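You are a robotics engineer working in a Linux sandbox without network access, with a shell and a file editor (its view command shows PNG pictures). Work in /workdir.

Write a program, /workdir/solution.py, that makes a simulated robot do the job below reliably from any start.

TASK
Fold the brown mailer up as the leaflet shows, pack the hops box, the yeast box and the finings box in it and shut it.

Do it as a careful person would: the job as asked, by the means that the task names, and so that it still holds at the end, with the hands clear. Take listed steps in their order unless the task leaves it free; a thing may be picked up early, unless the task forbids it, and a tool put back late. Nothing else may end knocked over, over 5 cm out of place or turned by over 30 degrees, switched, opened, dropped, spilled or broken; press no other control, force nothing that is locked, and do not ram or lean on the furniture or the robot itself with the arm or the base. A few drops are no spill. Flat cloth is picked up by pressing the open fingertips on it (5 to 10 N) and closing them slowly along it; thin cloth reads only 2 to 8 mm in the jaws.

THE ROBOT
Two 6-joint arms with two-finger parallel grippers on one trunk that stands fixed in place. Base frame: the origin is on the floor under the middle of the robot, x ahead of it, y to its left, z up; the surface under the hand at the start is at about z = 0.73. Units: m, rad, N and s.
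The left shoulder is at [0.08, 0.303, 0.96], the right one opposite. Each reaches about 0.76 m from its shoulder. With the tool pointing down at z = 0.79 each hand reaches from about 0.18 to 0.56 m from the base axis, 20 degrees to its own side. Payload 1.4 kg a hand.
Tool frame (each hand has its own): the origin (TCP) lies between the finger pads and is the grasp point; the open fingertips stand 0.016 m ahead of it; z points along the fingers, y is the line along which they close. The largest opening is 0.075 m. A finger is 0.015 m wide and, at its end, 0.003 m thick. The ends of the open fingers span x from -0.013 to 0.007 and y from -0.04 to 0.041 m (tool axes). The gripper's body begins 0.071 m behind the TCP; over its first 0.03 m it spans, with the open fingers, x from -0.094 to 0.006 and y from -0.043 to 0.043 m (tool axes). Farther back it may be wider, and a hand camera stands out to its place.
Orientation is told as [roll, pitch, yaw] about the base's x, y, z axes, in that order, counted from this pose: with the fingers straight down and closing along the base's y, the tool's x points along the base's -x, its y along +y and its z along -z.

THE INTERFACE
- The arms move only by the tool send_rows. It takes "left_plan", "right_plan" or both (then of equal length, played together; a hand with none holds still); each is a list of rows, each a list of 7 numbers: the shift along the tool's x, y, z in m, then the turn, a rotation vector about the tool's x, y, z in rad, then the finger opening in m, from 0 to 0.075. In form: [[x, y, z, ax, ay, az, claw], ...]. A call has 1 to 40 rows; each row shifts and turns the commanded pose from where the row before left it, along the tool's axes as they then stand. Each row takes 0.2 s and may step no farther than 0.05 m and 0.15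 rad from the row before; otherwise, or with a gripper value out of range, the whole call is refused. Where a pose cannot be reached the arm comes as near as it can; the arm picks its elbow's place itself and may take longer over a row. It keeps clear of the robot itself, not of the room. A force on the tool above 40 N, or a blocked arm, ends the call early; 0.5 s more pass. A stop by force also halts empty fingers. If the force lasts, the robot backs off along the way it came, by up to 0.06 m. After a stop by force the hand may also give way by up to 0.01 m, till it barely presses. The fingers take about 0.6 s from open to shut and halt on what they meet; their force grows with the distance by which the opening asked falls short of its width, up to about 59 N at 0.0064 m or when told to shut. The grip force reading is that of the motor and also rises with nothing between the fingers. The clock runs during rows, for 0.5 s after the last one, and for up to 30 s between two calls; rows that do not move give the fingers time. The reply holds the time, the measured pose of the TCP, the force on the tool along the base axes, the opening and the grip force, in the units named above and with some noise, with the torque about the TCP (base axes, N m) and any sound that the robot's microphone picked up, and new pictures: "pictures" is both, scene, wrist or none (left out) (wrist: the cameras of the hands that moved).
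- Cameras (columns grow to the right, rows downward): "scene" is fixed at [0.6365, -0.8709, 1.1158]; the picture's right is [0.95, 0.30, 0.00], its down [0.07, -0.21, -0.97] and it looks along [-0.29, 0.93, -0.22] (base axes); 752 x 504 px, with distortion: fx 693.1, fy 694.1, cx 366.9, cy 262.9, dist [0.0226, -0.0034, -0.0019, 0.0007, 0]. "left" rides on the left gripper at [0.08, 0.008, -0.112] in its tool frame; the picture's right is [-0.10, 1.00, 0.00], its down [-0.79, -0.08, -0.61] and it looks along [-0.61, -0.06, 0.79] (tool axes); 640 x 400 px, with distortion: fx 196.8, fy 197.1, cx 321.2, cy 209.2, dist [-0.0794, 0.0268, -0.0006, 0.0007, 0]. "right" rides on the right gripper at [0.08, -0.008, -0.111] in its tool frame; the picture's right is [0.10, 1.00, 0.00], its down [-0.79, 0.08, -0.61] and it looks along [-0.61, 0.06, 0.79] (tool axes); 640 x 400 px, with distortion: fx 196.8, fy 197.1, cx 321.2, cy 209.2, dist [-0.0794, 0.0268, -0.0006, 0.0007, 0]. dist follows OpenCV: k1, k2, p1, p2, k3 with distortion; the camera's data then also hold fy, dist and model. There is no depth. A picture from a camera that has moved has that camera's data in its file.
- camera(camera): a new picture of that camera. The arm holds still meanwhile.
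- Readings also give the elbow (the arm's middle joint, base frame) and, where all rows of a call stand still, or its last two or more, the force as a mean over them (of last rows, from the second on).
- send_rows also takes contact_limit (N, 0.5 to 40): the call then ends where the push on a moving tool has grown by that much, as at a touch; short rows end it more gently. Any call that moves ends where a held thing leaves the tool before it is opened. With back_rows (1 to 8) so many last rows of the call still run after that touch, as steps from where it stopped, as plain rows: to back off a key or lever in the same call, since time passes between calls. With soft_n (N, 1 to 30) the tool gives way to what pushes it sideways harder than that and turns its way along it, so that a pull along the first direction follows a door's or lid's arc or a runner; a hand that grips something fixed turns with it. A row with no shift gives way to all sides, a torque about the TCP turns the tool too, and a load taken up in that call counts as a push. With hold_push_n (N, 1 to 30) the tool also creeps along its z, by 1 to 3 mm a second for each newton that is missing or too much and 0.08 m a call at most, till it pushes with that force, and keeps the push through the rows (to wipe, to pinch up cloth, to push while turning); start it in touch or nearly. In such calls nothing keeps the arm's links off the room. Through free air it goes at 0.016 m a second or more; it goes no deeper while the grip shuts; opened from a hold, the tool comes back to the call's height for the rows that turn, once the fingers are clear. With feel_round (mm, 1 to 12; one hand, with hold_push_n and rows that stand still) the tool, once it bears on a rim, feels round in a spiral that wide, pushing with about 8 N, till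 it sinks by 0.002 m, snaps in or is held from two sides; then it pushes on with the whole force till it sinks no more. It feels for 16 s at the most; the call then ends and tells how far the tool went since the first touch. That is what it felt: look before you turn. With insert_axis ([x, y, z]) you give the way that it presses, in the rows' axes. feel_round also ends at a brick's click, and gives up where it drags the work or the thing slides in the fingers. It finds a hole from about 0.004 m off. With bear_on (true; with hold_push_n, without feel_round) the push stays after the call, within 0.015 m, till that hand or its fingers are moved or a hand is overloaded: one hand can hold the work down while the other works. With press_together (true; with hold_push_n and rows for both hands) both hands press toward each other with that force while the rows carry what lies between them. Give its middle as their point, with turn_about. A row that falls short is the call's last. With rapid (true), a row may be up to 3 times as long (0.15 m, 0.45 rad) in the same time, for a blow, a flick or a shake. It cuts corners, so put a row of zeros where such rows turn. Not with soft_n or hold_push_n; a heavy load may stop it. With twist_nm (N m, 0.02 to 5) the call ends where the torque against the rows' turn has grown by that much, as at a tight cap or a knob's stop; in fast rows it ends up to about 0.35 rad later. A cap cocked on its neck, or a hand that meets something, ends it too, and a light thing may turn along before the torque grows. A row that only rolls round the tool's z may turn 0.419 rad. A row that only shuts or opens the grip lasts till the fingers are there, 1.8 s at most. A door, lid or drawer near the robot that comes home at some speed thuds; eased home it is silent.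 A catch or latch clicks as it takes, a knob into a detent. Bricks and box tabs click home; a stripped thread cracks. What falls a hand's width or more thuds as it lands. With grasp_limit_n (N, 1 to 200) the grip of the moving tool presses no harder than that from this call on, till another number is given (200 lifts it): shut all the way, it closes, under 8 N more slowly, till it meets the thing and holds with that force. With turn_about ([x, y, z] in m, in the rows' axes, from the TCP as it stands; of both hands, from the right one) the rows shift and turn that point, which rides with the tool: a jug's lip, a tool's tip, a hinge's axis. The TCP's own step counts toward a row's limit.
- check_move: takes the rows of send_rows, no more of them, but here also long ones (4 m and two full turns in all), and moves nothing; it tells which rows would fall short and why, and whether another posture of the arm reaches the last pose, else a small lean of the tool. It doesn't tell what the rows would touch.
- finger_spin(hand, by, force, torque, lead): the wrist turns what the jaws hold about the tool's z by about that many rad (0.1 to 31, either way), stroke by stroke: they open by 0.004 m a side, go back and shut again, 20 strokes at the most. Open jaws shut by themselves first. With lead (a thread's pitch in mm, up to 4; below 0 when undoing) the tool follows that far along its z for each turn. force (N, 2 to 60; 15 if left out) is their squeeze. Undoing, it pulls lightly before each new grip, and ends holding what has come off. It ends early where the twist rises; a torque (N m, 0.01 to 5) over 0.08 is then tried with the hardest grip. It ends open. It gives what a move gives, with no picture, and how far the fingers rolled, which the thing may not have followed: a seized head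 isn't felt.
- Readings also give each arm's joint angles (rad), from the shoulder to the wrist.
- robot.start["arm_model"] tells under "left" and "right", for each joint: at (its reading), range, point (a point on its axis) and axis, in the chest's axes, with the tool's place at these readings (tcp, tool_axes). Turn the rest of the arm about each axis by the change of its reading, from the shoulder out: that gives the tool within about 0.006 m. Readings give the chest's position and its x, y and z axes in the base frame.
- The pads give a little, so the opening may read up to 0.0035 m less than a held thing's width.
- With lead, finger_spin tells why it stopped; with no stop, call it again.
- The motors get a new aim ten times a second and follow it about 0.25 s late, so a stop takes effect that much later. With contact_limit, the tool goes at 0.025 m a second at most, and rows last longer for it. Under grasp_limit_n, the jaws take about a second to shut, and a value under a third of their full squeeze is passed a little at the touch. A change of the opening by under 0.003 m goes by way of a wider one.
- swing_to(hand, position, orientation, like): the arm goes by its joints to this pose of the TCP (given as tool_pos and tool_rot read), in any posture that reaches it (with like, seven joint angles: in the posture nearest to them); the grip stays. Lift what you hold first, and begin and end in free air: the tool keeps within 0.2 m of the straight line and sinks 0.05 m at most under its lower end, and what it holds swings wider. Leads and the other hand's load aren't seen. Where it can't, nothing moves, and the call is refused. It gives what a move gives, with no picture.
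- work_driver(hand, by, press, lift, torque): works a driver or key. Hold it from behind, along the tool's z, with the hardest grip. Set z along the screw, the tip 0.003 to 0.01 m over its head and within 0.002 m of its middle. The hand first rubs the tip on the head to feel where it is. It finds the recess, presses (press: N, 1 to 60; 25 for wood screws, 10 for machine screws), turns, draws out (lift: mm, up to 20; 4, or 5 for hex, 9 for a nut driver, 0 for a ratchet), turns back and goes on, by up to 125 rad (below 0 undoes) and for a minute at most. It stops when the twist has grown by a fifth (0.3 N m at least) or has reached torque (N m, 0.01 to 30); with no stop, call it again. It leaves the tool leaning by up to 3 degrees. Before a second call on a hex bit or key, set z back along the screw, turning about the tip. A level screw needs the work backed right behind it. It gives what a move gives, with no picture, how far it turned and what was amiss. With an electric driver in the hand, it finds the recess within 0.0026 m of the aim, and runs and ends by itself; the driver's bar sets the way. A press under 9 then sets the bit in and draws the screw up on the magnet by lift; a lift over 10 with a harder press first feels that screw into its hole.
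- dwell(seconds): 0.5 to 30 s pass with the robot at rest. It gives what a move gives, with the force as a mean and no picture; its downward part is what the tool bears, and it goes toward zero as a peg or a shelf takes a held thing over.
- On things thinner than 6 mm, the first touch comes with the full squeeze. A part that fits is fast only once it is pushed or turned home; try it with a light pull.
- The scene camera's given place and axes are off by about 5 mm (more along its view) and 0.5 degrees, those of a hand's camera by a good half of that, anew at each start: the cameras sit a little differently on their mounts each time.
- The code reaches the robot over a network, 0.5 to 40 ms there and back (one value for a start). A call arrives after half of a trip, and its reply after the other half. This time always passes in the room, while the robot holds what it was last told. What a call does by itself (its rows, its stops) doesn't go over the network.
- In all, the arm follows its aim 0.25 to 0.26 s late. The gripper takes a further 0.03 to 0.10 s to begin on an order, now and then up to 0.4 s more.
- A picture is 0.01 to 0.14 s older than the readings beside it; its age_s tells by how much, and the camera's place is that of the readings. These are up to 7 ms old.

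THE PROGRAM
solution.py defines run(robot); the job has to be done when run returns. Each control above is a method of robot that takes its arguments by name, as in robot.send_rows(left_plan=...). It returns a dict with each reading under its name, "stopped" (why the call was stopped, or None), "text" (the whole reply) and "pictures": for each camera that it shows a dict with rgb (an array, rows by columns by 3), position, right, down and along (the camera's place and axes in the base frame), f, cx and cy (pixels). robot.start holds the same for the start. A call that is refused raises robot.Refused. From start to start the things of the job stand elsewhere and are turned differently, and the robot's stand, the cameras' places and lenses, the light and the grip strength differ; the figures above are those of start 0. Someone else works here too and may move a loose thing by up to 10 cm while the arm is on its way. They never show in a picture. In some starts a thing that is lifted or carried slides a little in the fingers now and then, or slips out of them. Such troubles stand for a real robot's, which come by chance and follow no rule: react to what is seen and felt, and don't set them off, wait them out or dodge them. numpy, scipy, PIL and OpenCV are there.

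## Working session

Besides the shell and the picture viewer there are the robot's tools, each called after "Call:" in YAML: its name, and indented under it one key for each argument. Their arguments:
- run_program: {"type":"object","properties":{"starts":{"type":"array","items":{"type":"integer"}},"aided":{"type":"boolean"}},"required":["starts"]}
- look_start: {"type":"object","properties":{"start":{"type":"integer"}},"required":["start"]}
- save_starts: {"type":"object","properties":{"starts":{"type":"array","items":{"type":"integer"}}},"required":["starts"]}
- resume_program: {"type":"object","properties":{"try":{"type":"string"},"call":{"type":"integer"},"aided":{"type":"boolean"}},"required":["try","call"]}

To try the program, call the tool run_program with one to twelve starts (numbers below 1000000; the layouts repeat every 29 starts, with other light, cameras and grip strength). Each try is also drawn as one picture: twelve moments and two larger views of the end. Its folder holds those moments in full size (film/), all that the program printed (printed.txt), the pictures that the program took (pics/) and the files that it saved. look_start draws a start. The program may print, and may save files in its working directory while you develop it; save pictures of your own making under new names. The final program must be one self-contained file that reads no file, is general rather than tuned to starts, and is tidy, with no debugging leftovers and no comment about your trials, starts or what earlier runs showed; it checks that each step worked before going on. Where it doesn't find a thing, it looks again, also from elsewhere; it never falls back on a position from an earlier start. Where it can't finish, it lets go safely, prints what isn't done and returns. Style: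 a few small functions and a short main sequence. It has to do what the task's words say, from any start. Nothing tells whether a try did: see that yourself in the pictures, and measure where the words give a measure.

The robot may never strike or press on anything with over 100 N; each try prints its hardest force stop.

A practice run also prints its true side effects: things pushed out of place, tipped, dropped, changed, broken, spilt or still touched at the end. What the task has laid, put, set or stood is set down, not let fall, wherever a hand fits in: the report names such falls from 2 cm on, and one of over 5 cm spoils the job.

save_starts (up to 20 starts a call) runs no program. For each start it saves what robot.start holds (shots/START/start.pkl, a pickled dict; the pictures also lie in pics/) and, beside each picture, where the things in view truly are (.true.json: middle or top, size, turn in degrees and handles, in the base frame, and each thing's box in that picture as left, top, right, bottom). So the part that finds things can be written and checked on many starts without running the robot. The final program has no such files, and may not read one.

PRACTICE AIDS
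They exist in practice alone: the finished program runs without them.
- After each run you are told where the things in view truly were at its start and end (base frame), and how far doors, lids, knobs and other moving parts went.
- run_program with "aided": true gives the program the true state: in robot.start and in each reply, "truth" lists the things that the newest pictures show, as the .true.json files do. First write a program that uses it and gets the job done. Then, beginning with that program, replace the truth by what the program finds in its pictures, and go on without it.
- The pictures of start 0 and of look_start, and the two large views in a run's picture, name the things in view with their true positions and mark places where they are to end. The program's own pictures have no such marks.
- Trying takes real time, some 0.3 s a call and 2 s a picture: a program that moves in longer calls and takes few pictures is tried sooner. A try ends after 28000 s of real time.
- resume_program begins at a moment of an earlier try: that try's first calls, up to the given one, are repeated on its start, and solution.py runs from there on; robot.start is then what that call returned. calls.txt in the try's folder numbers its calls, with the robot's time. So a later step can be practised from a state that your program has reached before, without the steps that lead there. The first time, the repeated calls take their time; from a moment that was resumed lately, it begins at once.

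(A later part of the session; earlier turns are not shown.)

```bash
cd /workdir && cat src/e_fold.py src/g_shut.py src/h_main.py
```

```text
# ---------------------------------------------------------------- folding

# How far ahead of the robot the mailer lies to be tipped, to be folded and packed, and to be shut.
TIPPING_X, WORK_X, SHUTTING_X = 405, 365, 400
SQUARE = (79, 104)


def drag(rig, mailer, place):
    """Drag the flat blank toward a place, under the fingertips of both hands."""
    def stop(side, spot, at, z=4, push=(0, 0, 0)):
        return np.r_[Mailer(at).stop(side, *spot, z)[:3], -70 * side, 0, -10, 0, push]

    def easiest(side):
        return max(((40, 135), (-30, 135), (95, 120), (190, 115)),
                   key=lambda spot: min(0.3, *(rig.arms[side].room(stop(side, spot, at)) for at in (mailer.place, place))))

    def way(side):
        shift = (stop(side, spots[side], place) - stop(side, spots[side], mailer.place))[:2]
        ahead = shift / (np.linalg.norm(shift) + 3)
        lead = np.r_[ahead * 6, np.zeros(8)] + ground[side]
        return [stop(side, spots[side], at, 4, (*ahead * 4, -7)) + lead for at in np.linspace(mailer.place, beyond, 5)]

    spots, beyond = {side: easiest(side) for side in SIDES}, place + np.clip(0.3 * (place - mailer.place), -25, 25)
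    ground = land(rig, {side: stop(side, spots[side], mailer.place) for side in SIDES})
    rig.move({side: way(side) for side in SIDES}, speed=70)  #D dragged
    rig.move({side: [at_height(arm.standing(0), z) for z in (6, 30)] for side, arm in rig.arms.items()})


def slide(rig, mailer, x):
    """Bring the flat blank into the lane, so far ahead of the robot and square to it."""
    place = np.array([x, rig.lane, 0])
    for leeway in np.linspace(1, 2, 7):
        if (np.abs(mailer.place - place) < leeway * np.array([12, 16, 4.5])).all():
            return
        attempt(rig, mailer, {}, drag, place)
    raise Trouble("the blank does not slide into reach")


def at_lid(mailer, side, wall, lid, along, v, lean, pitch, opening, under=0, push=(0, 0, 0)):
    """A stop for jaws that come at the lid from its side, for these slopes of back wall and lid.

    Lean and pitch count as if the lid lay flat; the lower pad is so far under its outer face."""
    u = 61.4 + 69 * cos(wall) + along * cos(lid) + (under + 1.5) * sin(lid)
    z = 1.5 + 69 * sin(wall) + along * sin(lid) - (under + 1.5) * cos(lid)
    angles = Rotation.from_euler("YXY", (-lid, lean, pitch), degrees=True).as_euler("ZXY", degrees=True)
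    return mailer.stop(side, u, v, z, *angles, opening, 1, push)


def lift_wing(rig, mailer, side):
    hold = mailer.stop(-side, 200, 115, 4, -20, -8, -32, push=(0, 0, -17))
    lift_edge(rig, side, across(mailer, side, 200, 87, pitch=-32), 61, hold, 40)


def raise_lid(rig, mailer, side):
    """Lift a wing's edge, slide a finger under it, raise the lid by it and take the wing in the jaws."""
    def under_wing(turn):
        lean, pitch = blend(turn, {10: (-62, -15), 55: (-75, 25)})
        return at_lid(mailer, side, turn, turn, 76, 96, lean, pitch, 50, -3)

    if mailer.folds["back"] < 8:
        achieve(rig, mailer, "the lid does not lift", {("wing", side): (6, 26)}, lift_wing, side, tries=4)
    hold = on_base(mailer, -side, -8)
    ground = land(rig, {side: at_lid(mailer, side, 0, 0, 76, 157, -62, -15, 50, -3.5), -side: hold}, 70)
    rig.move({side: [at_lid(mailer, side, 0, 0, 76, v, -62, -15, 50, -4.5) + ground[side] for v in (157, 98)],
              -side: [hold + ground[-side]] * 2}, speed=50)
    rig.move({side: [under_wing(turn) for turn in np.linspace(5, 58, 8)] + [holding_wing(mailer, side, 53, 60, 15)] * 5})  #D pinched
    check_grip(rig, side)


def holding_wing(mailer, side, wall, lid, wing, force=0):
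    push = (-force * sin(wall), 0, force * cos(wall))
    return opened(at_lid(mailer, side, wall, lid, 76, 96, wing - 90, 25, 3, -9 * sin(wing), push), 0)


def on_base(mailer, side, u):
    return mailer.stop(side, u, 65, 4.5, -90, 0, -30, 66, push=(0, 0, -11))


def on_side_flap(mailer, side):
    return mailer.stop(side, 10, 195, 5, -80, 0, -35, 66, push=(0, 0, -12))


def stand_back_wall(rig, mailer, side):
    """By the wing, fold the back wall far over, from where it springs back nearly upright."""
    raise_lid(rig, mailer, side)
    hold_down(rig, -side, on_side_flap(mailer, -side), 25)
    rig.move({side: [holding_wing(mailer, side, *step) for step in
                     ((70, 70, 12, 2), (90, 90, 5, 2), (108, 108, -5, 3), (122, 114, -15, 4), (138, 106, -15, 6))]}, speed=60)  #D over
    rig.wait(10)
    mailer.folds["wing", side] = 0
    rig.move({side: [holding_wing(mailer, side, wall, wall, -5) for wall in (120, 100, 82)]})
    rig.move({side: [opened(rig.arms[side].stop, 75)] * 3 + [at_lid(mailer, side, 82, 82, 110, 175, -85, 20, 75, 36)]})


def raise_front_wall(rig, mailer, side):
    """Tip the blank back by its lid, take the front wall between open jaws and bend it up with them."""
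    def tipping(slope, off=0):
        return on_lid(mailer, -side, slope, slope + mailer.folds["lid"], 60, 55, off)

    def flap(*where):
        return across(mailer, side, -61.4, 50, -90, -1, -28)(*where)

    def holding(turn):
        return flap(50 * cos(turn), 2 + 50 * sin(turn), turn - 90)

    hold_by_lid(rig, mailer, -side, TIPPING_X)
    release_lid(rig, mailer, -side)
    look(rig, mailer)
    wall = mailer.folds["back"]
    travel(rig, {-side: tipping(wall, 25), side: flap(79, 18, -28, 75)})
    rig.move({-side: [tipping(slope) for slope in np.linspace(wall, 45, 4)]}, speed=60)  #D tipped
    rig.move({side: [flap(68, 17, -32, 75), flap(42, 19, -38, 75)]
              + [flap(*blend(opening, {0: (27, 36), 40: (41, 21), 75: (42, 19)}), -38, opening)
                 for opening in (66, 57, 48, 40, 32, 24, 16, 8, 0, 0, 0)]}, speed=100)  #D pinched
    check_grip(rig, side, 1, 20)
    rig.move({-side: [tipping(60), tipping(wall, 25), rest_stop(rig, -side)], side: [holding(55)] * 3}, speed=100)
    mailer.place = np.array([WORK_X, rig.lane, 0.0])
    rig.move({side: [holding(turn) for turn in (80, 95, 108)]}, speed=60)  #D bent
    rig.wait(4)
    rig.move({side: [holding(80), holding(60)] + [flap(35, 42, -30, 20)] * 2 + [flap(45, 85, -20, 20)]}, speed=100)


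def push_front_wall(rig, mailer, side, peak, force=0):
    """Push the front wall over from outside to this slope, and bear on it there for a while with this force."""
    def behind(turn, force=0):
        return flap(56 * cos(turn) + 5 * sin(turn), 1.5 + 56 * sin(turn) - 4 * cos(turn), -10, 0,
                    force * sin(turn + 20), -force * cos(turn + 20))

    flap = across(mailer, side, -61.4, 22, -90, -1, -20)
    slope = mailer.folds["front"]
    travel(rig, {side: flap(69 * cos(slope) + 20, 54 * sin(slope) - 8, -4)}, 90)
    rig.move({side: [behind(turn, 2 * (turn > 100)) for turn in np.linspace(slope - 10, peak, 9)]}, speed=60)
    for share in (0.5, 1, 1) * bool(force):
        bear_on(rig, side, behind(peak, share * force)[7:])
        rig.wait(4)
    rig.move({side: [behind(turn) for turn in np.linspace(peak - 5, 72, 4)] + [at_height(behind(72), 100)]}, speed=100)  #D stood


def stand_front_wall(rig, mailer, side):
    """Fold the front wall far over, from where it springs back upright."""
    hold_by_lid(rig, mailer, -side)
    look(rig, mailer, sides=[side])
    push_front_wall(rig, mailer, side, 140, 15)
    release_lid(rig, mailer, -side)


def astride(mailer, side):
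    """A stop that presses the card down on both sides of where a side's ears stand."""
    return mailer.stop(side, 0, 88, 4.5, 0, 1, -18, 66, push=(0, 0, -11))


def fold_back_ear(rig, mailer, side):
    """Sweep a back ear round to its wall, from where it springs back square."""
    def beside_ear(turn, radius=46):
        out, inward = radius * cos(turn) + 4.5 * sin(turn), radius * sin(turn) - 4.5 * cos(turn)
        u, z = 61.4 + 20 * cos(wall) - inward * sin(wall), 1.5 + 20 * sin(wall) + inward * cos(wall)
        return mailer.stop(side, u, 95 + out, max(z, 16), *blend(turn, {0: (5, -55, -10), 140: (30, -30, -22)}))

    wall = mailer.folds["back"]
    travel(rig, {side: beside_ear(-15, 90)}, 90)
    rig.move({side: [beside_ear(turn) for turn in np.linspace(-25, 156, 13)]}, speed=100)  #D ear
    rig.wait(7)
    rig.move({side: [beside_ear(turn) for turn in (140, 120, 100, 80)] + [beside_ear(65, 70), at_height(beside_ear(70, 85), 90)]})


def fold_front_ear(rig, mailer, side):
    """Take a front ear in the jaws, turn it round to its wall and back till it stands square."""
    def on_ear(turn, opening=0, height=46):
        yaw = 90 - max(turn, 25)
        out, inward = 36 * cos(turn), 36 * sin(turn)
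        u, z = inward * sin(wall) - height * cos(wall) - 61.4, 1.5 + inward * cos(wall) + height * sin(wall)
        angles = Rotation.from_euler("YZY", (wall - 90, yaw, -12), degrees=True).as_euler("ZXY", degrees=True)
        return mailer.stop(side, u, 95 + out, z, *angles, opening)

    wall, start = min(mailer.folds["front"], 84), mailer.folds["front ear", side]
    travel(rig, {side: on_ear(start + 5, 60, 85)}, 100)
    rig.move({side: [on_ear(start + turn, opening) for turn, opening in ((5, 60), (10, 30), (20, 10), (25, 0), (25, 0))]
              + [on_ear(turn) for turn in np.linspace(start + 40, 160, 9)]}, speed=100)  #D ear
    rig.wait(7)
    rig.move({side: [on_ear(turn) for turn in np.linspace(145, 88, 5)] + [on_ear(88, 40)] * 3 + [on_ear(88, 40, 90)]})


def fold_ears(rig, mailer, side):
    hold_down(rig, -side, astride(mailer, -side))
    for name, fold in (("back ear", fold_back_ear), ("front ear", fold_front_ear)):
        if not SQUARE[0] <= mailer.folds[name, side] <= SQUARE[1]:
            fold(rig, mailer, side)


def on_lid(mailer, side, wall, lid, along, v, off=0):
    """A stop for fingertips on the lid's inner face, or so far off it, for these slopes of back wall and lid."""
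    u, z = 57 + 69 * cos(wall) + along * cos(lid) - off * sin(lid), 3 + 69 * sin(wall) + along * sin(lid) + off * cos(lid)
    return mailer.stop(side, u, v, z, -45, 0, -40)


def under_flap(mailer, side, turn, radius=127):
    """A stop for a finger that bears a side flap at this slope."""
    lean, below, opening = blend(turn, {15: (-52, 20, 0), 35: (-44, 14, 0), 60: (-35, 6, 50), 85: (-22, 3, 70)})
    return mailer.stop(side, -3, 98.3 + radius * cos(turn) + below * sin(turn), 1.5 + radius * sin(turn) - below * cos(turn),
                       0, lean, -25, opening, -1, (0, -0.6 * sin(turn), 0.6 * cos(turn)))


def lift_side(rig, mailer, side):
    """Tilt the mailer by the lid to get a finger under a side flap, and bend the flap up off the table."""
    hold = rig.arms[-side].stop
    tilt = at_lid(mailer, -side, 88, 80, 95, 83, -90, 16, 0, -1.5) - holding_lid(mailer, -side, 89, 82)
    travel(rig, {side: mailer.stop(side, -3, 262, 20, 0, -52, -25)}, 100)
    rig.move({-side: [at_height(hold, hold[2]) + tilt]}, speed=60)
    rig.move({side: [under_flap(mailer, side, 16)]}, speed=80)
    rig.move({side: [under_flap(mailer, side, turn) for turn in (26, 32)], -side: [at_height(hold, hold[2]), hold]}, speed=60)
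    rig.move({side: [under_flap(mailer, side, turn) for turn in (45, 58, 72, 58, 45, 30)] + [under_flap(mailer, side, 22, 175)]}, speed=120)


def roll_side(rig, mailer, side):
    """Raise a side flap and roll it over the ears, with one finger behind it and one on its end."""
    def on_inner_wall(turn):
        lean, opening, radius = blend(turn, {110: (-20, 70, 52), 150: (-16, 70, 46), 180: (-20, 62, 41),
                                             200: (-14, 54, 45), 225: (-7, 44, 50), 250: (0, 28, 50)})
        return mailer.stop(side, -3, 91.3 + radius * cos(turn) + 2 * sin(turn), 70.5 + radius * sin(turn) - 3 * cos(turn),
                           0, lean, -28, opening, -1, (0, -1.5 * max(sin(turn), 0), 2 * cos(turn)))

    def on_outer_wall(turn, radius=56):
        return mailer.stop(side, -3, 98.3 + radius * cos(turn) + 1.5 * sin(turn), 1.5 + radius * sin(turn) - 1.5 * cos(turn),
                           0, -55, -28, 75, 1)

    slope = mailer.folds["outer", side]
    if mailer.folds["top", side] + mailer.folds["inner", side] < 60:
        way = ([under_flap(mailer, side, 20, 175)] + [under_flap(mailer, side, turn) for turn in np.linspace(20, 95, 9)]
               + [on_inner_wall(turn) for turn in (110, 130, 150, 170)])
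    else:
        way = [on_outer_wall(slope - 22, 100)] + [on_outer_wall(turn) for turn in np.linspace(slope - 15, 90, 5)]
    travel(rig, {side: way[0]}, 100)
    rig.move({side: way}, speed=90)  #D raised
    rig.move({side: [on_inner_wall(turn) for turn in np.linspace(185, 248, 8)]}, speed=50)  #D rolled


def astride_wall(mailer, side, z, opening=0, inward=0):
    return mailer.stop(side, -3, 95 - inward, z, 0, 0, -28, opening)


def lock_wall(rig, mailer, side):
    """Squeeze a rolled wall till its tabs are over their slots, then stroke them home with a light grip."""
    steps = [(25, 24, 7), (27, 18, 4), (29, 12, 1)] + [(31, 0, 0)] * 4
    rig.move({side: [astride_wall(mailer, side, *step) for step in steps]}, speed=10, grasp_limit_n=40)  #D squeezed
    check_grip(rig, side, 6, 13)
    rig.move({side: [astride_wall(mailer, side, 30, 10.5)] * 2})
    rig.move({side: [astride_wall(mailer, side, 16)]}, speed=6, grasp_limit_n=14)  #D stroked
    rig.move({side: [astride_wall(mailer, side, z, 30) for z in (20, 20, 20, 90)]}, grasp_limit_n=200)  #D released


def fold_side(rig, mailer, side):
    """Fold a side wall while the other hand holds the lid and keeps the back wall upright."""
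    hold_by_lid(rig, mailer, -side)
    look(rig, mailer, sides=[side])
    if mailer.folds["outer", side] < 14:
        lift_side(rig, mailer, side)
        look(rig, mailer, {("outer", side): (14, 40)}, [side])
    if mailer.folds["outer", side] < 80:
        if mailer.folds["front"] < 85:
            push_front_wall(rig, mailer, side, 93)
        lack = holding_lid(mailer, -side, 90, 90) - holding_lid(mailer, -side, mailer.folds["back"], 90)
        rig.move({-side: [rig.arms[-side].stop + lack]}, speed=30)  #D upright
        roll_side(rig, mailer, side)
    else:
        travel(rig, {side: astride_wall(mailer, side, 25, 30)}, 100)
    lock_wall(rig, mailer, side)
    release_lid(rig, mailer, -side)


def build_side(rig, mailer, side):
    """Fold a side wall till it is seen to stand and its tabs are heard to click."""
    wall, clicks = {("outer", side): (82, 98), ("top", side): (30, 150), ("inner", side): (30, 150)}, rig.clicks
    if not any(attempt(rig, mailer, wall, fold_side, side) and rig.clicks > clicks for _ in range(4)):
        raise Trouble("a side wall does not lock")
    mailer.folds |= dict.fromkeys([*wall, ("back ear", side), ("front ear", side)], 90)


def holding_lid(mailer, side, wall, lid, push=(0, 0, 0)):
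    return at_lid(mailer, side, wall, lid, 90, 58, -90, 25, 0, -1.5, push)


def around_lid(mailer, side, wall, lid, v, opening):
    """A stop for jaws that have the lid's plane midway between them."""
    place = at_lid(mailer, side, wall, lid, 90, v, -90, 25, 0, -1.5)[:3]
    angles = at_lid(mailer, side, wall, 84 - opening / 10, 90, v, opening / 7 - 90, 25, 0)[3:6]
    return np.r_[place, angles, opening, 0, 0, 0]


def hold_by_lid(rig, mailer, side, x=WORK_X):
    """Take the lid in the jaws, stand the back wall upright, and by it bring the mailer to its place and press it down."""
    slopes = {0: (90, 84), 75: (mailer.folds["back"], mailer.folds["back"] + mailer.folds["lid"])}
    travel(rig, {side: around_lid(mailer, side, *slopes[75], 170, 75)})
    rig.move({side: [around_lid(mailer, side, *blend(opening, slopes), 58, opening)
                     for opening in (*np.linspace(75, 0, 8), 0, 0)]}, speed=120)
    check_grip(rig, side)
    mailer.place = np.array([x, rig.lane, 0.0])
    lid = 90 + np.clip(mailer.folds["lid"], -8, 0)
    rig.move({side: [holding_lid(mailer, side, 90, lid), holding_lid(mailer, side, 89, lid - 1, (0, 0, -9))]}, speed=60)  #D lid held
    mailer.folds["back"] = 89


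def release_lid(rig, mailer, side):
    rig.move({side: [holding_lid(mailer, side, 86, 84)] + [around_lid(mailer, side, 84, 82, 58, 75)] * 2
              + [around_lid(mailer, side, 78, 74, v, 75) for v in (70, 170)]})


def fold_up(rig, mailer):
    """Stand the back and front walls up, turn their ears in and roll the side walls over them."""
    achieve(rig, mailer, "the back wall does not stand", {"back": (50, 90), "lid": (-30, 10)}, stand_back_wall, LEFT)
    achieve(rig, mailer, "the front wall does not lift", {"front": (28, 80)}, raise_front_wall, RIGHT)
    achieve(rig, mailer, "the front wall does not stand", {"front": (76, 96)}, stand_front_wall, RIGHT)
    for side in (RIGHT, LEFT):
        ears = {(name, side): SQUARE for name in ("back ear", "front ear")}
        achieve(rig, mailer, "the ears do not stay in", ears, fold_ears, side)
    for side in SIDES:
        build_side(rig, mailer, side)


# ---------------------------------------------------------------- shutting

def on_wing(mailer, side, lid, wing=None, off=0, opening=0, force=0):
    """A stop for jaws on a wing's front corner, or so far off it, for these folds of lid and wing."""
    folds = dict(back=90, lid=lid, wing=wing or mailer.folds["wing", side] + 10)
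    return mailer.stop_on(side, folds, (210 + 0.77 * off, 127 + 0.64 * off, 1.5), (0, -90, 54), opening, push=(0, 0, -force))


def tuck_wings(rig, mailer):
    """Take both wings in the jaws, turn them in and lower the lid till they are between the side walls."""
    lid = mailer.folds["lid"] + mailer.folds["back"] - 90
    travel(rig, {side: on_wing(mailer, side, lid, off=60, opening=60) for side in SIDES})
    rig.move({side: [on_wing(mailer, side, lid, opening=opening) for opening in (60, 30, 0, 0, 0, 0)] for side in SIDES}, speed=100)  #D wings pinched
    for side in SIDES:
        check_grip(rig, side)
    mailer.place = np.array([SHUTTING_X, rig.lane, 0.0])
    steps = ((-8, None), (-8, 50), (-3, 75), (3, 94), (12, 94), (20, 94), (30, 94), (42, 94))
    rig.move({side: [on_wing(mailer, side, *step, force=3) for step in steps] for side in SIDES}, speed=60)  #D lowered
    rig.wait(6)
    rig.move({side: [on_wing(mailer, side, 33, 90, force=3)] for side in SIDES}, speed=60)  #D eased
    mailer.folds |= {"back": 90, "lid": 33, ("wing", LEFT): 88, ("wing", RIGHT): 88}


def leave_wing(rig, mailer, side):
    steps = [(33, 88, 0, opening) for opening in (0, 20, 20, 20)] + [(33, 88, 45, 20), (30, 50, 55, 20)]
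    rig.move({side: [on_wing(mailer, side, *step) for step in steps]})  #D left wing


def around_wing(mailer, side, lid=33, off=0, lean=-90, opening=62, force=0):
    """A stop for jaws with the lid on one pad, or so far off it, and the edge of its wing on the other."""
    return mailer.stop_on(side, dict(back=90, lid=lid), (202, 72, -off), (0, lean, 20), opening, 1, (0, 0, -force))


def hold_by_wing(rig, mailer, side):
    """Take the half shut lid and its wing between the jaws."""
    travel(rig, {side: around_wing(mailer, side, mailer.folds["lid"], 20, -108, 75)})
    rig.move({side: [around_wing(mailer, side, lean=lean, opening=75) for lean in (-106, -100, -90)]
              + [opened(around_wing(mailer, side), 50)] * 4 + [opened(around_wing(mailer, side, force=7), 50)]},
             speed=60, grasp_limit_n=20)  #D wing held


def shut_lid(rig, mailer, side):
    """With one finger on the tuck flap and one on the lid, lead the flap in behind the front wall."""
    def astride_crease(lid, tuck, along, lean, gap, on_flap=0, on_lid=0):
        opening = np.clip((along * sin(tuck) + 1.5 * (1 - cos(tuck)) + gap) / cos(lid - lean), 30, 75)
        u = 61.4 - 119.7 * sin(lid) - along * sin(lid + tuck) + 1.5 * cos(lid + tuck)
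        z = 70.5 + 119.7 * cos(lid) + along * cos(lid + tuck) + 1.5 * sin(lid + tuck)
        push = (-on_flap * cos(lid + tuck) - on_lid * cos(lid), 0, -on_flap * sin(lid + tuck) - on_lid * sin(lid))
        return mailer.stop(side, u, 32, z, -90, lean, -30, opening, -1, push)

    def on_top(lid, lean, opening, force=2):
        return mailer.stop(side, 61.4 - 88 * sin(lid) + 1.5 * cos(lid), 32, 72 + 88 * cos(lid), -90, lean, -30, opening, 1, (0, 0, -force))

    tuck_wings(rig, mailer)
    leave_wing(rig, mailer, -side)
    hold_by_wing(rig, mailer, -side)
    leave_wing(rig, mailer, side)
    travel(rig, {side: astride_crease(33, -25, 52, -8, 20)}, 240)
    for steps in (((33, -3, 51, -15, 20, 0), (33, 14, 51, -15, 20, 4), (33, 27, 50, -15, 20, 4.5), (33, 40, 50, -12, 20, 4.5)),
                  ((33, 55, 49, -3, 20, 4.5), (33, 70, 48, 8, 20, 4.5)),
                  ((33, 90, 46, 12, 12, 5), (33, 110, 44, 10, 6, 5)),
                  ((33, 121, 43, 8, 4, 5), (33, 132, 42, 8, 0, 5))):
        rig.move({side: [astride_crease(*step) for step in steps]}, speed=60)  #D tuck
    rig.wait(6)
    rig.move({side: [astride_crease(33, 130, 42, 8, 0, 0, 1)]})
    rig.move({-side: [around_wing(mailer, -side, lean=lean, opening=75) for lean in (-90, -90, -100, -106)]
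              + [around_wing(mailer, -side, 33, 20, -108, 75), rest_stop(rig, -side)]})  #D alone
    for steps in (((44, 129, 41, 17, 0, 0, 3), (55, 128, 40, 26, 0, 0, 3)), ((66, 122, 37, 30, 0, 0, 3), (71, 108, 30, 24, 0, 0, 3))):
        rig.move({side: [astride_crease(*step) for step in steps]}, speed=60)  #D lid
    rig.move({side: [on_top(72, 12, 55), on_top(76, 3, 65), on_top(84, 0, 70), on_top(92, 0, 70, 3)]}, speed=40)  #D pressed
    rig.wait(8)
    rig.move({side: [on_top(84, 0, 70, 0), at_height(on_top(84, 0, 70), 140)]}, speed=60)  #D free


def shut(rig, mailer):
    """Turn the wings in, then the tuck flap, and press the lid down."""
    achieve(rig, mailer, "the lid does not stay shut", {"lid": (83, 97), "tuck": (80, 104)}, shut_lid, LEFT)


# ---------------------------------------------------------------- the job

def prepare(rig):
    """Find everything and make room; the mailer, lying flat in its lane, and the places of the boxes."""
    for side in sorted(SIDES, key=lambda side: -side * rig.arms[side].stop[1]):
        rig.swing(side, np.array([340, 260 * side, 200, 0, 0, -10, 75, 0, 0, 0.0]))
    mailer, pictures = survey(rig)
    bare = map_table(rig, mailer, pictures)
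    boxes = {name: spot_box(pictures, name) for name in BOX_SLOT}
    boxes = {name: find_box(rig, name) if place is None else place for name, place in boxes.items()}
    covered = np.any([cells_under_blank(mailer.place)] + [cells_under_box(*box) for box in boxes.items()], axis=0)
    free = bare | grown(covered, 15)
    x = choose_lane(rig, mailer, free)
    note("lane", x, rig.lane)  #D
    clear_the_way(rig, mailer, boxes, free, x)
    look(rig, mailer)
    slide(rig, mailer, x)
    return mailer, boxes


def run(robot):
    rig, undone = Rig(robot), ["folding the mailer", *(f"packing the {name} box" for name in BOX_SLOT), "shutting it"]
    try:
        mailer, boxes = prepare(rig)
        fold_up(rig, mailer)
        del undone[0]
        for name, place in boxes.items():
            pack(rig, mailer, name, place)
            del undone[0]
        shut(rig, mailer)
        print("The mailer is folded, packed and shut.")
    except (Trouble, robot.Refused) as trouble:
        let_go(rig)
        print(f"Stopped because {trouble}. Not done: {', '.join(undone)}.")
```

```bash
cd /workdir && cat src/z_dev.py; cat mk; cat dev/x21.py dev/x22.py dev/x24.py; cat dev/par; ls dev
```

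```text
# ---- dev
LOCAL=False
import os,pickle,time,traceback,sys,linecache,itertools
np.set_printoptions(precision=1,suppress=True,linewidth=220)
START=int(os.getcwd().split('start')[-1].split('/')[0]) if 'start' in os.getcwd() else -1
RUN=os.path.basename(os.getcwd())
TN={'front wall':'front','back wall':'back','lid':'lid','tuck flap':'tuck'}
for _s in SIDES:
    for _a,_b in (('front ear','front ear'),('back ear','back ear'),('outer wall','outer'),('wall top','top'),('inner wall','inner'),('lid wing','wing')): TN[SIDE_NAME[_s]+' '+_a]=(_b,_s)
def short(k): return k[:2].upper() if isinstance(k,str) else SIDE_NAME[k[1]][0]+''.join(w[0] for w in k[0].split())
class D:
    log=[];folds=dict.fromkeys(PANELS,0.0);place=np.zeros(3);tilt=0;z=0;n=0;things={};seen=set();G=np.eye(4);m=None;rig=None;probe='scene';boxes={}
def gauged(t,off=0):
    F=D.G@on_table(t['centre'][0]*1000,t['centre'][1]*1000,t['yaw']+off);return np.r_[F[:2,3],np.degrees(np.arctan2(F[1,0],F[0,0]))]
def note(*a):
    a=[x.round().astype(int) if isinstance(x,np.ndarray) else x for x in a]
    print(D.n,*a,**({} if LOCAL else dict(file=open('notes.txt','a'))))
_take=Rig.take
def take(self,reply):
    _take(self,reply);D.n+=1;D.rig=self;D.seen=set()
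    if 'truth' in reply and (reply['pictures'] or LOCAL):
        for t in reply['truth']:
            n=t['name'].replace('brown mailer ','');D.things[n]=t;D.seen.add(TN.get(n,n))
            if n in TN: D.folds[TN[n]]=t['now']
            if n=='brown mailer': D.place=gauged(t,90);D.tilt=t['tilt'];D.z=t['centre'][2]*1000-731
    extra=[l for l in reply['text'].split('\n') if l and not l.startswith(('t:','left_','right_','chest','left joints','right joints','stops so far'))]
    if extra: note('  #',' / '.join(extra).replace('approached as far as the arm can: ','')[:200])
    D.log.append(dict(n=D.n,t=reply['t'],folds=dict(D.folds),place=D.place,tilt=D.tilt,z=D.z,seen=D.seen,pictures=self.pictures(),tips={s:a.tip for s,a in self.arms.items()},stops={s:a.stop for s,a in self.arms.items()},opening={s:a.opening for s,a in self.arms.items()},force={s:reply[a.name+'_ft_force'] for s,a in self.arms.items()},things=dict(D.things)))
Rig.take=take
_move=Rig.move
def move(self,ways,**kw):
    f=sys._getframe(1);line=linecache.getline(f.f_code.co_filename,next(itertools.islice(f.f_code.co_positions(),f.f_lasti//2,None))[1]);tag=line.partition('#D ')[2].strip()
    if tag and D.probe and 'pictures' not in kw: kw['pictures']=D.probe
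    _move(self,ways,**kw)
    if tag: show(self,D.m,tag,*[s for s in SIDES if s in ways or self.arms[s].stop[7:].any()])
Rig.move=move
def show(rig,m,tag,*sides):
    M=np.linalg.inv(on_table(*m.place));out=[]
    for s in sides:
        a=rig.arms[s];out.append('%s e%s w%.0f F%.0f g%.0f'%(a.name[0],(M[:3,:3]@(a.tip[:3,3]-a.stop[:3])).round(0).astype(int),a.opening,np.linalg.norm(rig.reply[a.name+'_ft_force']),rig.reply[a.name+'_finger_force']))
    if 'brown mailer' in D.seen: out+=['m',np.r_[carry(M,[*D.place[:2],0])[:2],D.place[2]-m.place[2]]]+(['tilt',D.tilt] if D.tilt else [])
    note(' ',tag,*out,' '.join('%s=%.0f'%(short(k),v) for k,v in D.folds.items() if k in D.seen and abs(v)>2.5 and not (k[0] in ('front ear','back ear','outer','top','inner') and abs(v-90)<5)))
def report(m,share,ranges):
    D.m=m;D.log[-1]['m']=(m.place,dict(m.folds))
    note('look t%d %.2f'%(D.rig.reply['t'],share),m.place,*(['err',m.place-D.place] if 'brown mailer' in D.seen else []),' '.join('%s %.0f%s'%(short(k),m.folds[k],'(%+.0f)'%(m.folds[k]-D.folds[k]) if k in D.seen and abs(m.folds[k]-D.folds[k])>2.5 else '') for k in ranges))
    if not LOCAL: pickle.dump(({s:a.__dict__ for s,a in D.rig.arms.items()},D.rig.lane,D.G,D.folds,m.__dict__,D.things),open('state_%d.pkl'%D.n,'wb'))
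def report_box(name,seen,ref):
    t=D.things.get(name+' box');e=None
    if seen is not None and name+' box' in D.seen: e=seen-gauged(t);e[2]=(e[2]+90)%180-90
    note(name,seen,'err',e,ref[:7])
def restore(robot,run,n):
    import glob
    rig=Rig(robot);m=D.m=Mailer((0,0,0));A,rig.lane,D.G,D.folds,m.__dict__,D.things=pickle.load(open(glob.glob('/workdir/runs/%03d_start%d/state_%d.pkl'%(run,START,n))[0],'rb'))
    for s in SIDES: rig.arms[s].__dict__.update(A[s])
    D.n=n-1;rig.take(robot.start);return rig,m
_survey=survey
def survey(rig):
    m,P=_survey(rig);D.m=m
    if 'brown mailer' in D.things: D.G=np.eye(4);D.G=on_table(*m.place)@np.linalg.inv(on_table(*gauged(D.things['brown mailer'],90)));D.place=m.place.copy()
    pickle.dump(({s:a.trim for s,a in rig.arms.items()},m.place,[freeze(p) for p in P]),open('/workdir/cache/cal2_%d.pkl'%START,'wb'))
    for e in D.log: e['pictures']=[]
    return m,P
def freeze(p): return dict(rgb=p.rgb,lens=p.lens,distortion=p.distortion,mount=p.camera(),name=p.arm.name if p.arm else 'scene')
job=run
def run(robot):
    try: trial(robot)
    except Exception: traceback.print_exc(limit=-2)
    pickle.dump([{**e,'pictures':[freeze(p) for p in e['pictures']]} for e in D.log],open('log.pkl','wb'))
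def restore_cal(robot):
    rig=Rig(robot);tr,pl,P=pickle.load(open('/workdir/cache/cal2_%d.pkl'%START,'rb'));m=D.m=Mailer(pl)
    class Frozen(Picture):
        def camera(s): return s.mount
    Q=[]
    for d in P:
        p=Frozen.__new__(Frozen);p.__dict__.update(d,arm=rig.arms[1 if d['name']=='left' else -1]);Q.append(p)
    for s in SIDES: rig.arms[s].trim=tr[s];rig.arms[s].restart(75)
    return rig,m,Q,map_table(rig,m,Q)
#!/bin/bash
cat /workdir/src/[a-z]_*.py /workdir/dev/$1.py > /workdir/solution.py; python -m py_compile /workdir/solution.py
def trial(robot):
    if not LOCAL: return job(robot)
    rig,m=begin(robot);slide(rig,m,OPT.get('x1',325));fold_up(rig,m)
    if OPT.get('boxes'):
        for n in BOX_SLOT: pack(rig,m,n,spot_box(0,n))
    shut(rig,m)
def trial(robot):
    if LOCAL:
        fo=dict(front=OPT.get('fr',78),back=78,lid=OPT.get('li',-9))|{(k,h):OPT.get('ear',91) for h in SIDES for k in('front ear','back ear')}
        globals()['push_front_wall']=lambda *a:0
        robot.preset(fo,dict(front=138,back=135,lid=30));robot.start=robot.reply();rig,m=begin(robot);look(rig,m)
    else: rig,m=restore(robot,*eval(open('/workdir/dev/from.txt').read()))
    build_side(rig,m,LEFT)
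def trial(robot):
    rig,m,Q,_=restore_cal(robot);a=rig.arms[-1];np.set_printoptions(precision=3)
    def see():
        rig.take(robot.send_rows(right_plan=[[0,0,0,0,0,0,0.075]],pictures='wrist'));spot_box(rig.pictures(),'finings')
        note(str(a.q),a.tip[:3,3],[(f[0].round().tolist(),round(float(f[1]),1)) for f in D.fits[1:]],rig.reply['right_ft_force'],rig.reply['t'])
    rig.swing(-1,np.r_[540,-256,120,-47,0,-28,75,0,0,0])
    for st in ((600,-256,120,-47,0,-28),(635,-256,94,-47,0,-28),(600,-256,120,-47,0,-28),(650,-256,94,0,0,-28),(700,-303,50,-47,0,-50)):
        note(st);rig.move({-1:[np.r_[st,75,0,0,0]]})
        for k in range(2): see()
#!/bin/bash
# ./par "common args" "opts1" "opts2" ...
c=$1;shift;i=0
for o in "$@"; do i=$((i+1)); (echo "== $o"; python sim.py $c $o 2>&1 | cut -c1-230 | grep -v "^   #.*wing [0-9]$") > /tmp/o_$i & [ $((i%2)) = 0 ] && wait; done; wait; cat /tmp/o_*; rm /tmp/o_*
an1.py
an2.py
an3.py
an4.py
an5.py
an6.py
an7.py
common.py
e1.py
e2.py
e3.py
e4.py
e5.py
e6.py
e7.py
e8.py
ed.py
fit0.py
fk.txt
from.txt
geo.py
kin.py
lg.py
lib0.py
load.py
ov.py
par
pics.py
shot.py
sim.py
t1.py
t10.py
t11.py
t12.py
t13.py
t14.py
t15.py
t16.py
t17.py
t18.py
t19.py
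t2.py
t20.py
t21.py
t22.py
t23.py
t24.py
t3.py
t4.py
t5.py
t6.py
t7.py
t8.py
t9.py
tr.py
x1.py
x10.py
x11.py
x12.py
x13.py
x14.py
x15.py
x16.py
x17.py
x2.py
x20.py
x21.py
x22.py
x23.py
x24.py
x3.py
x4.py
x5.py
x6.py
x7.py
x8.py
x9.py
```

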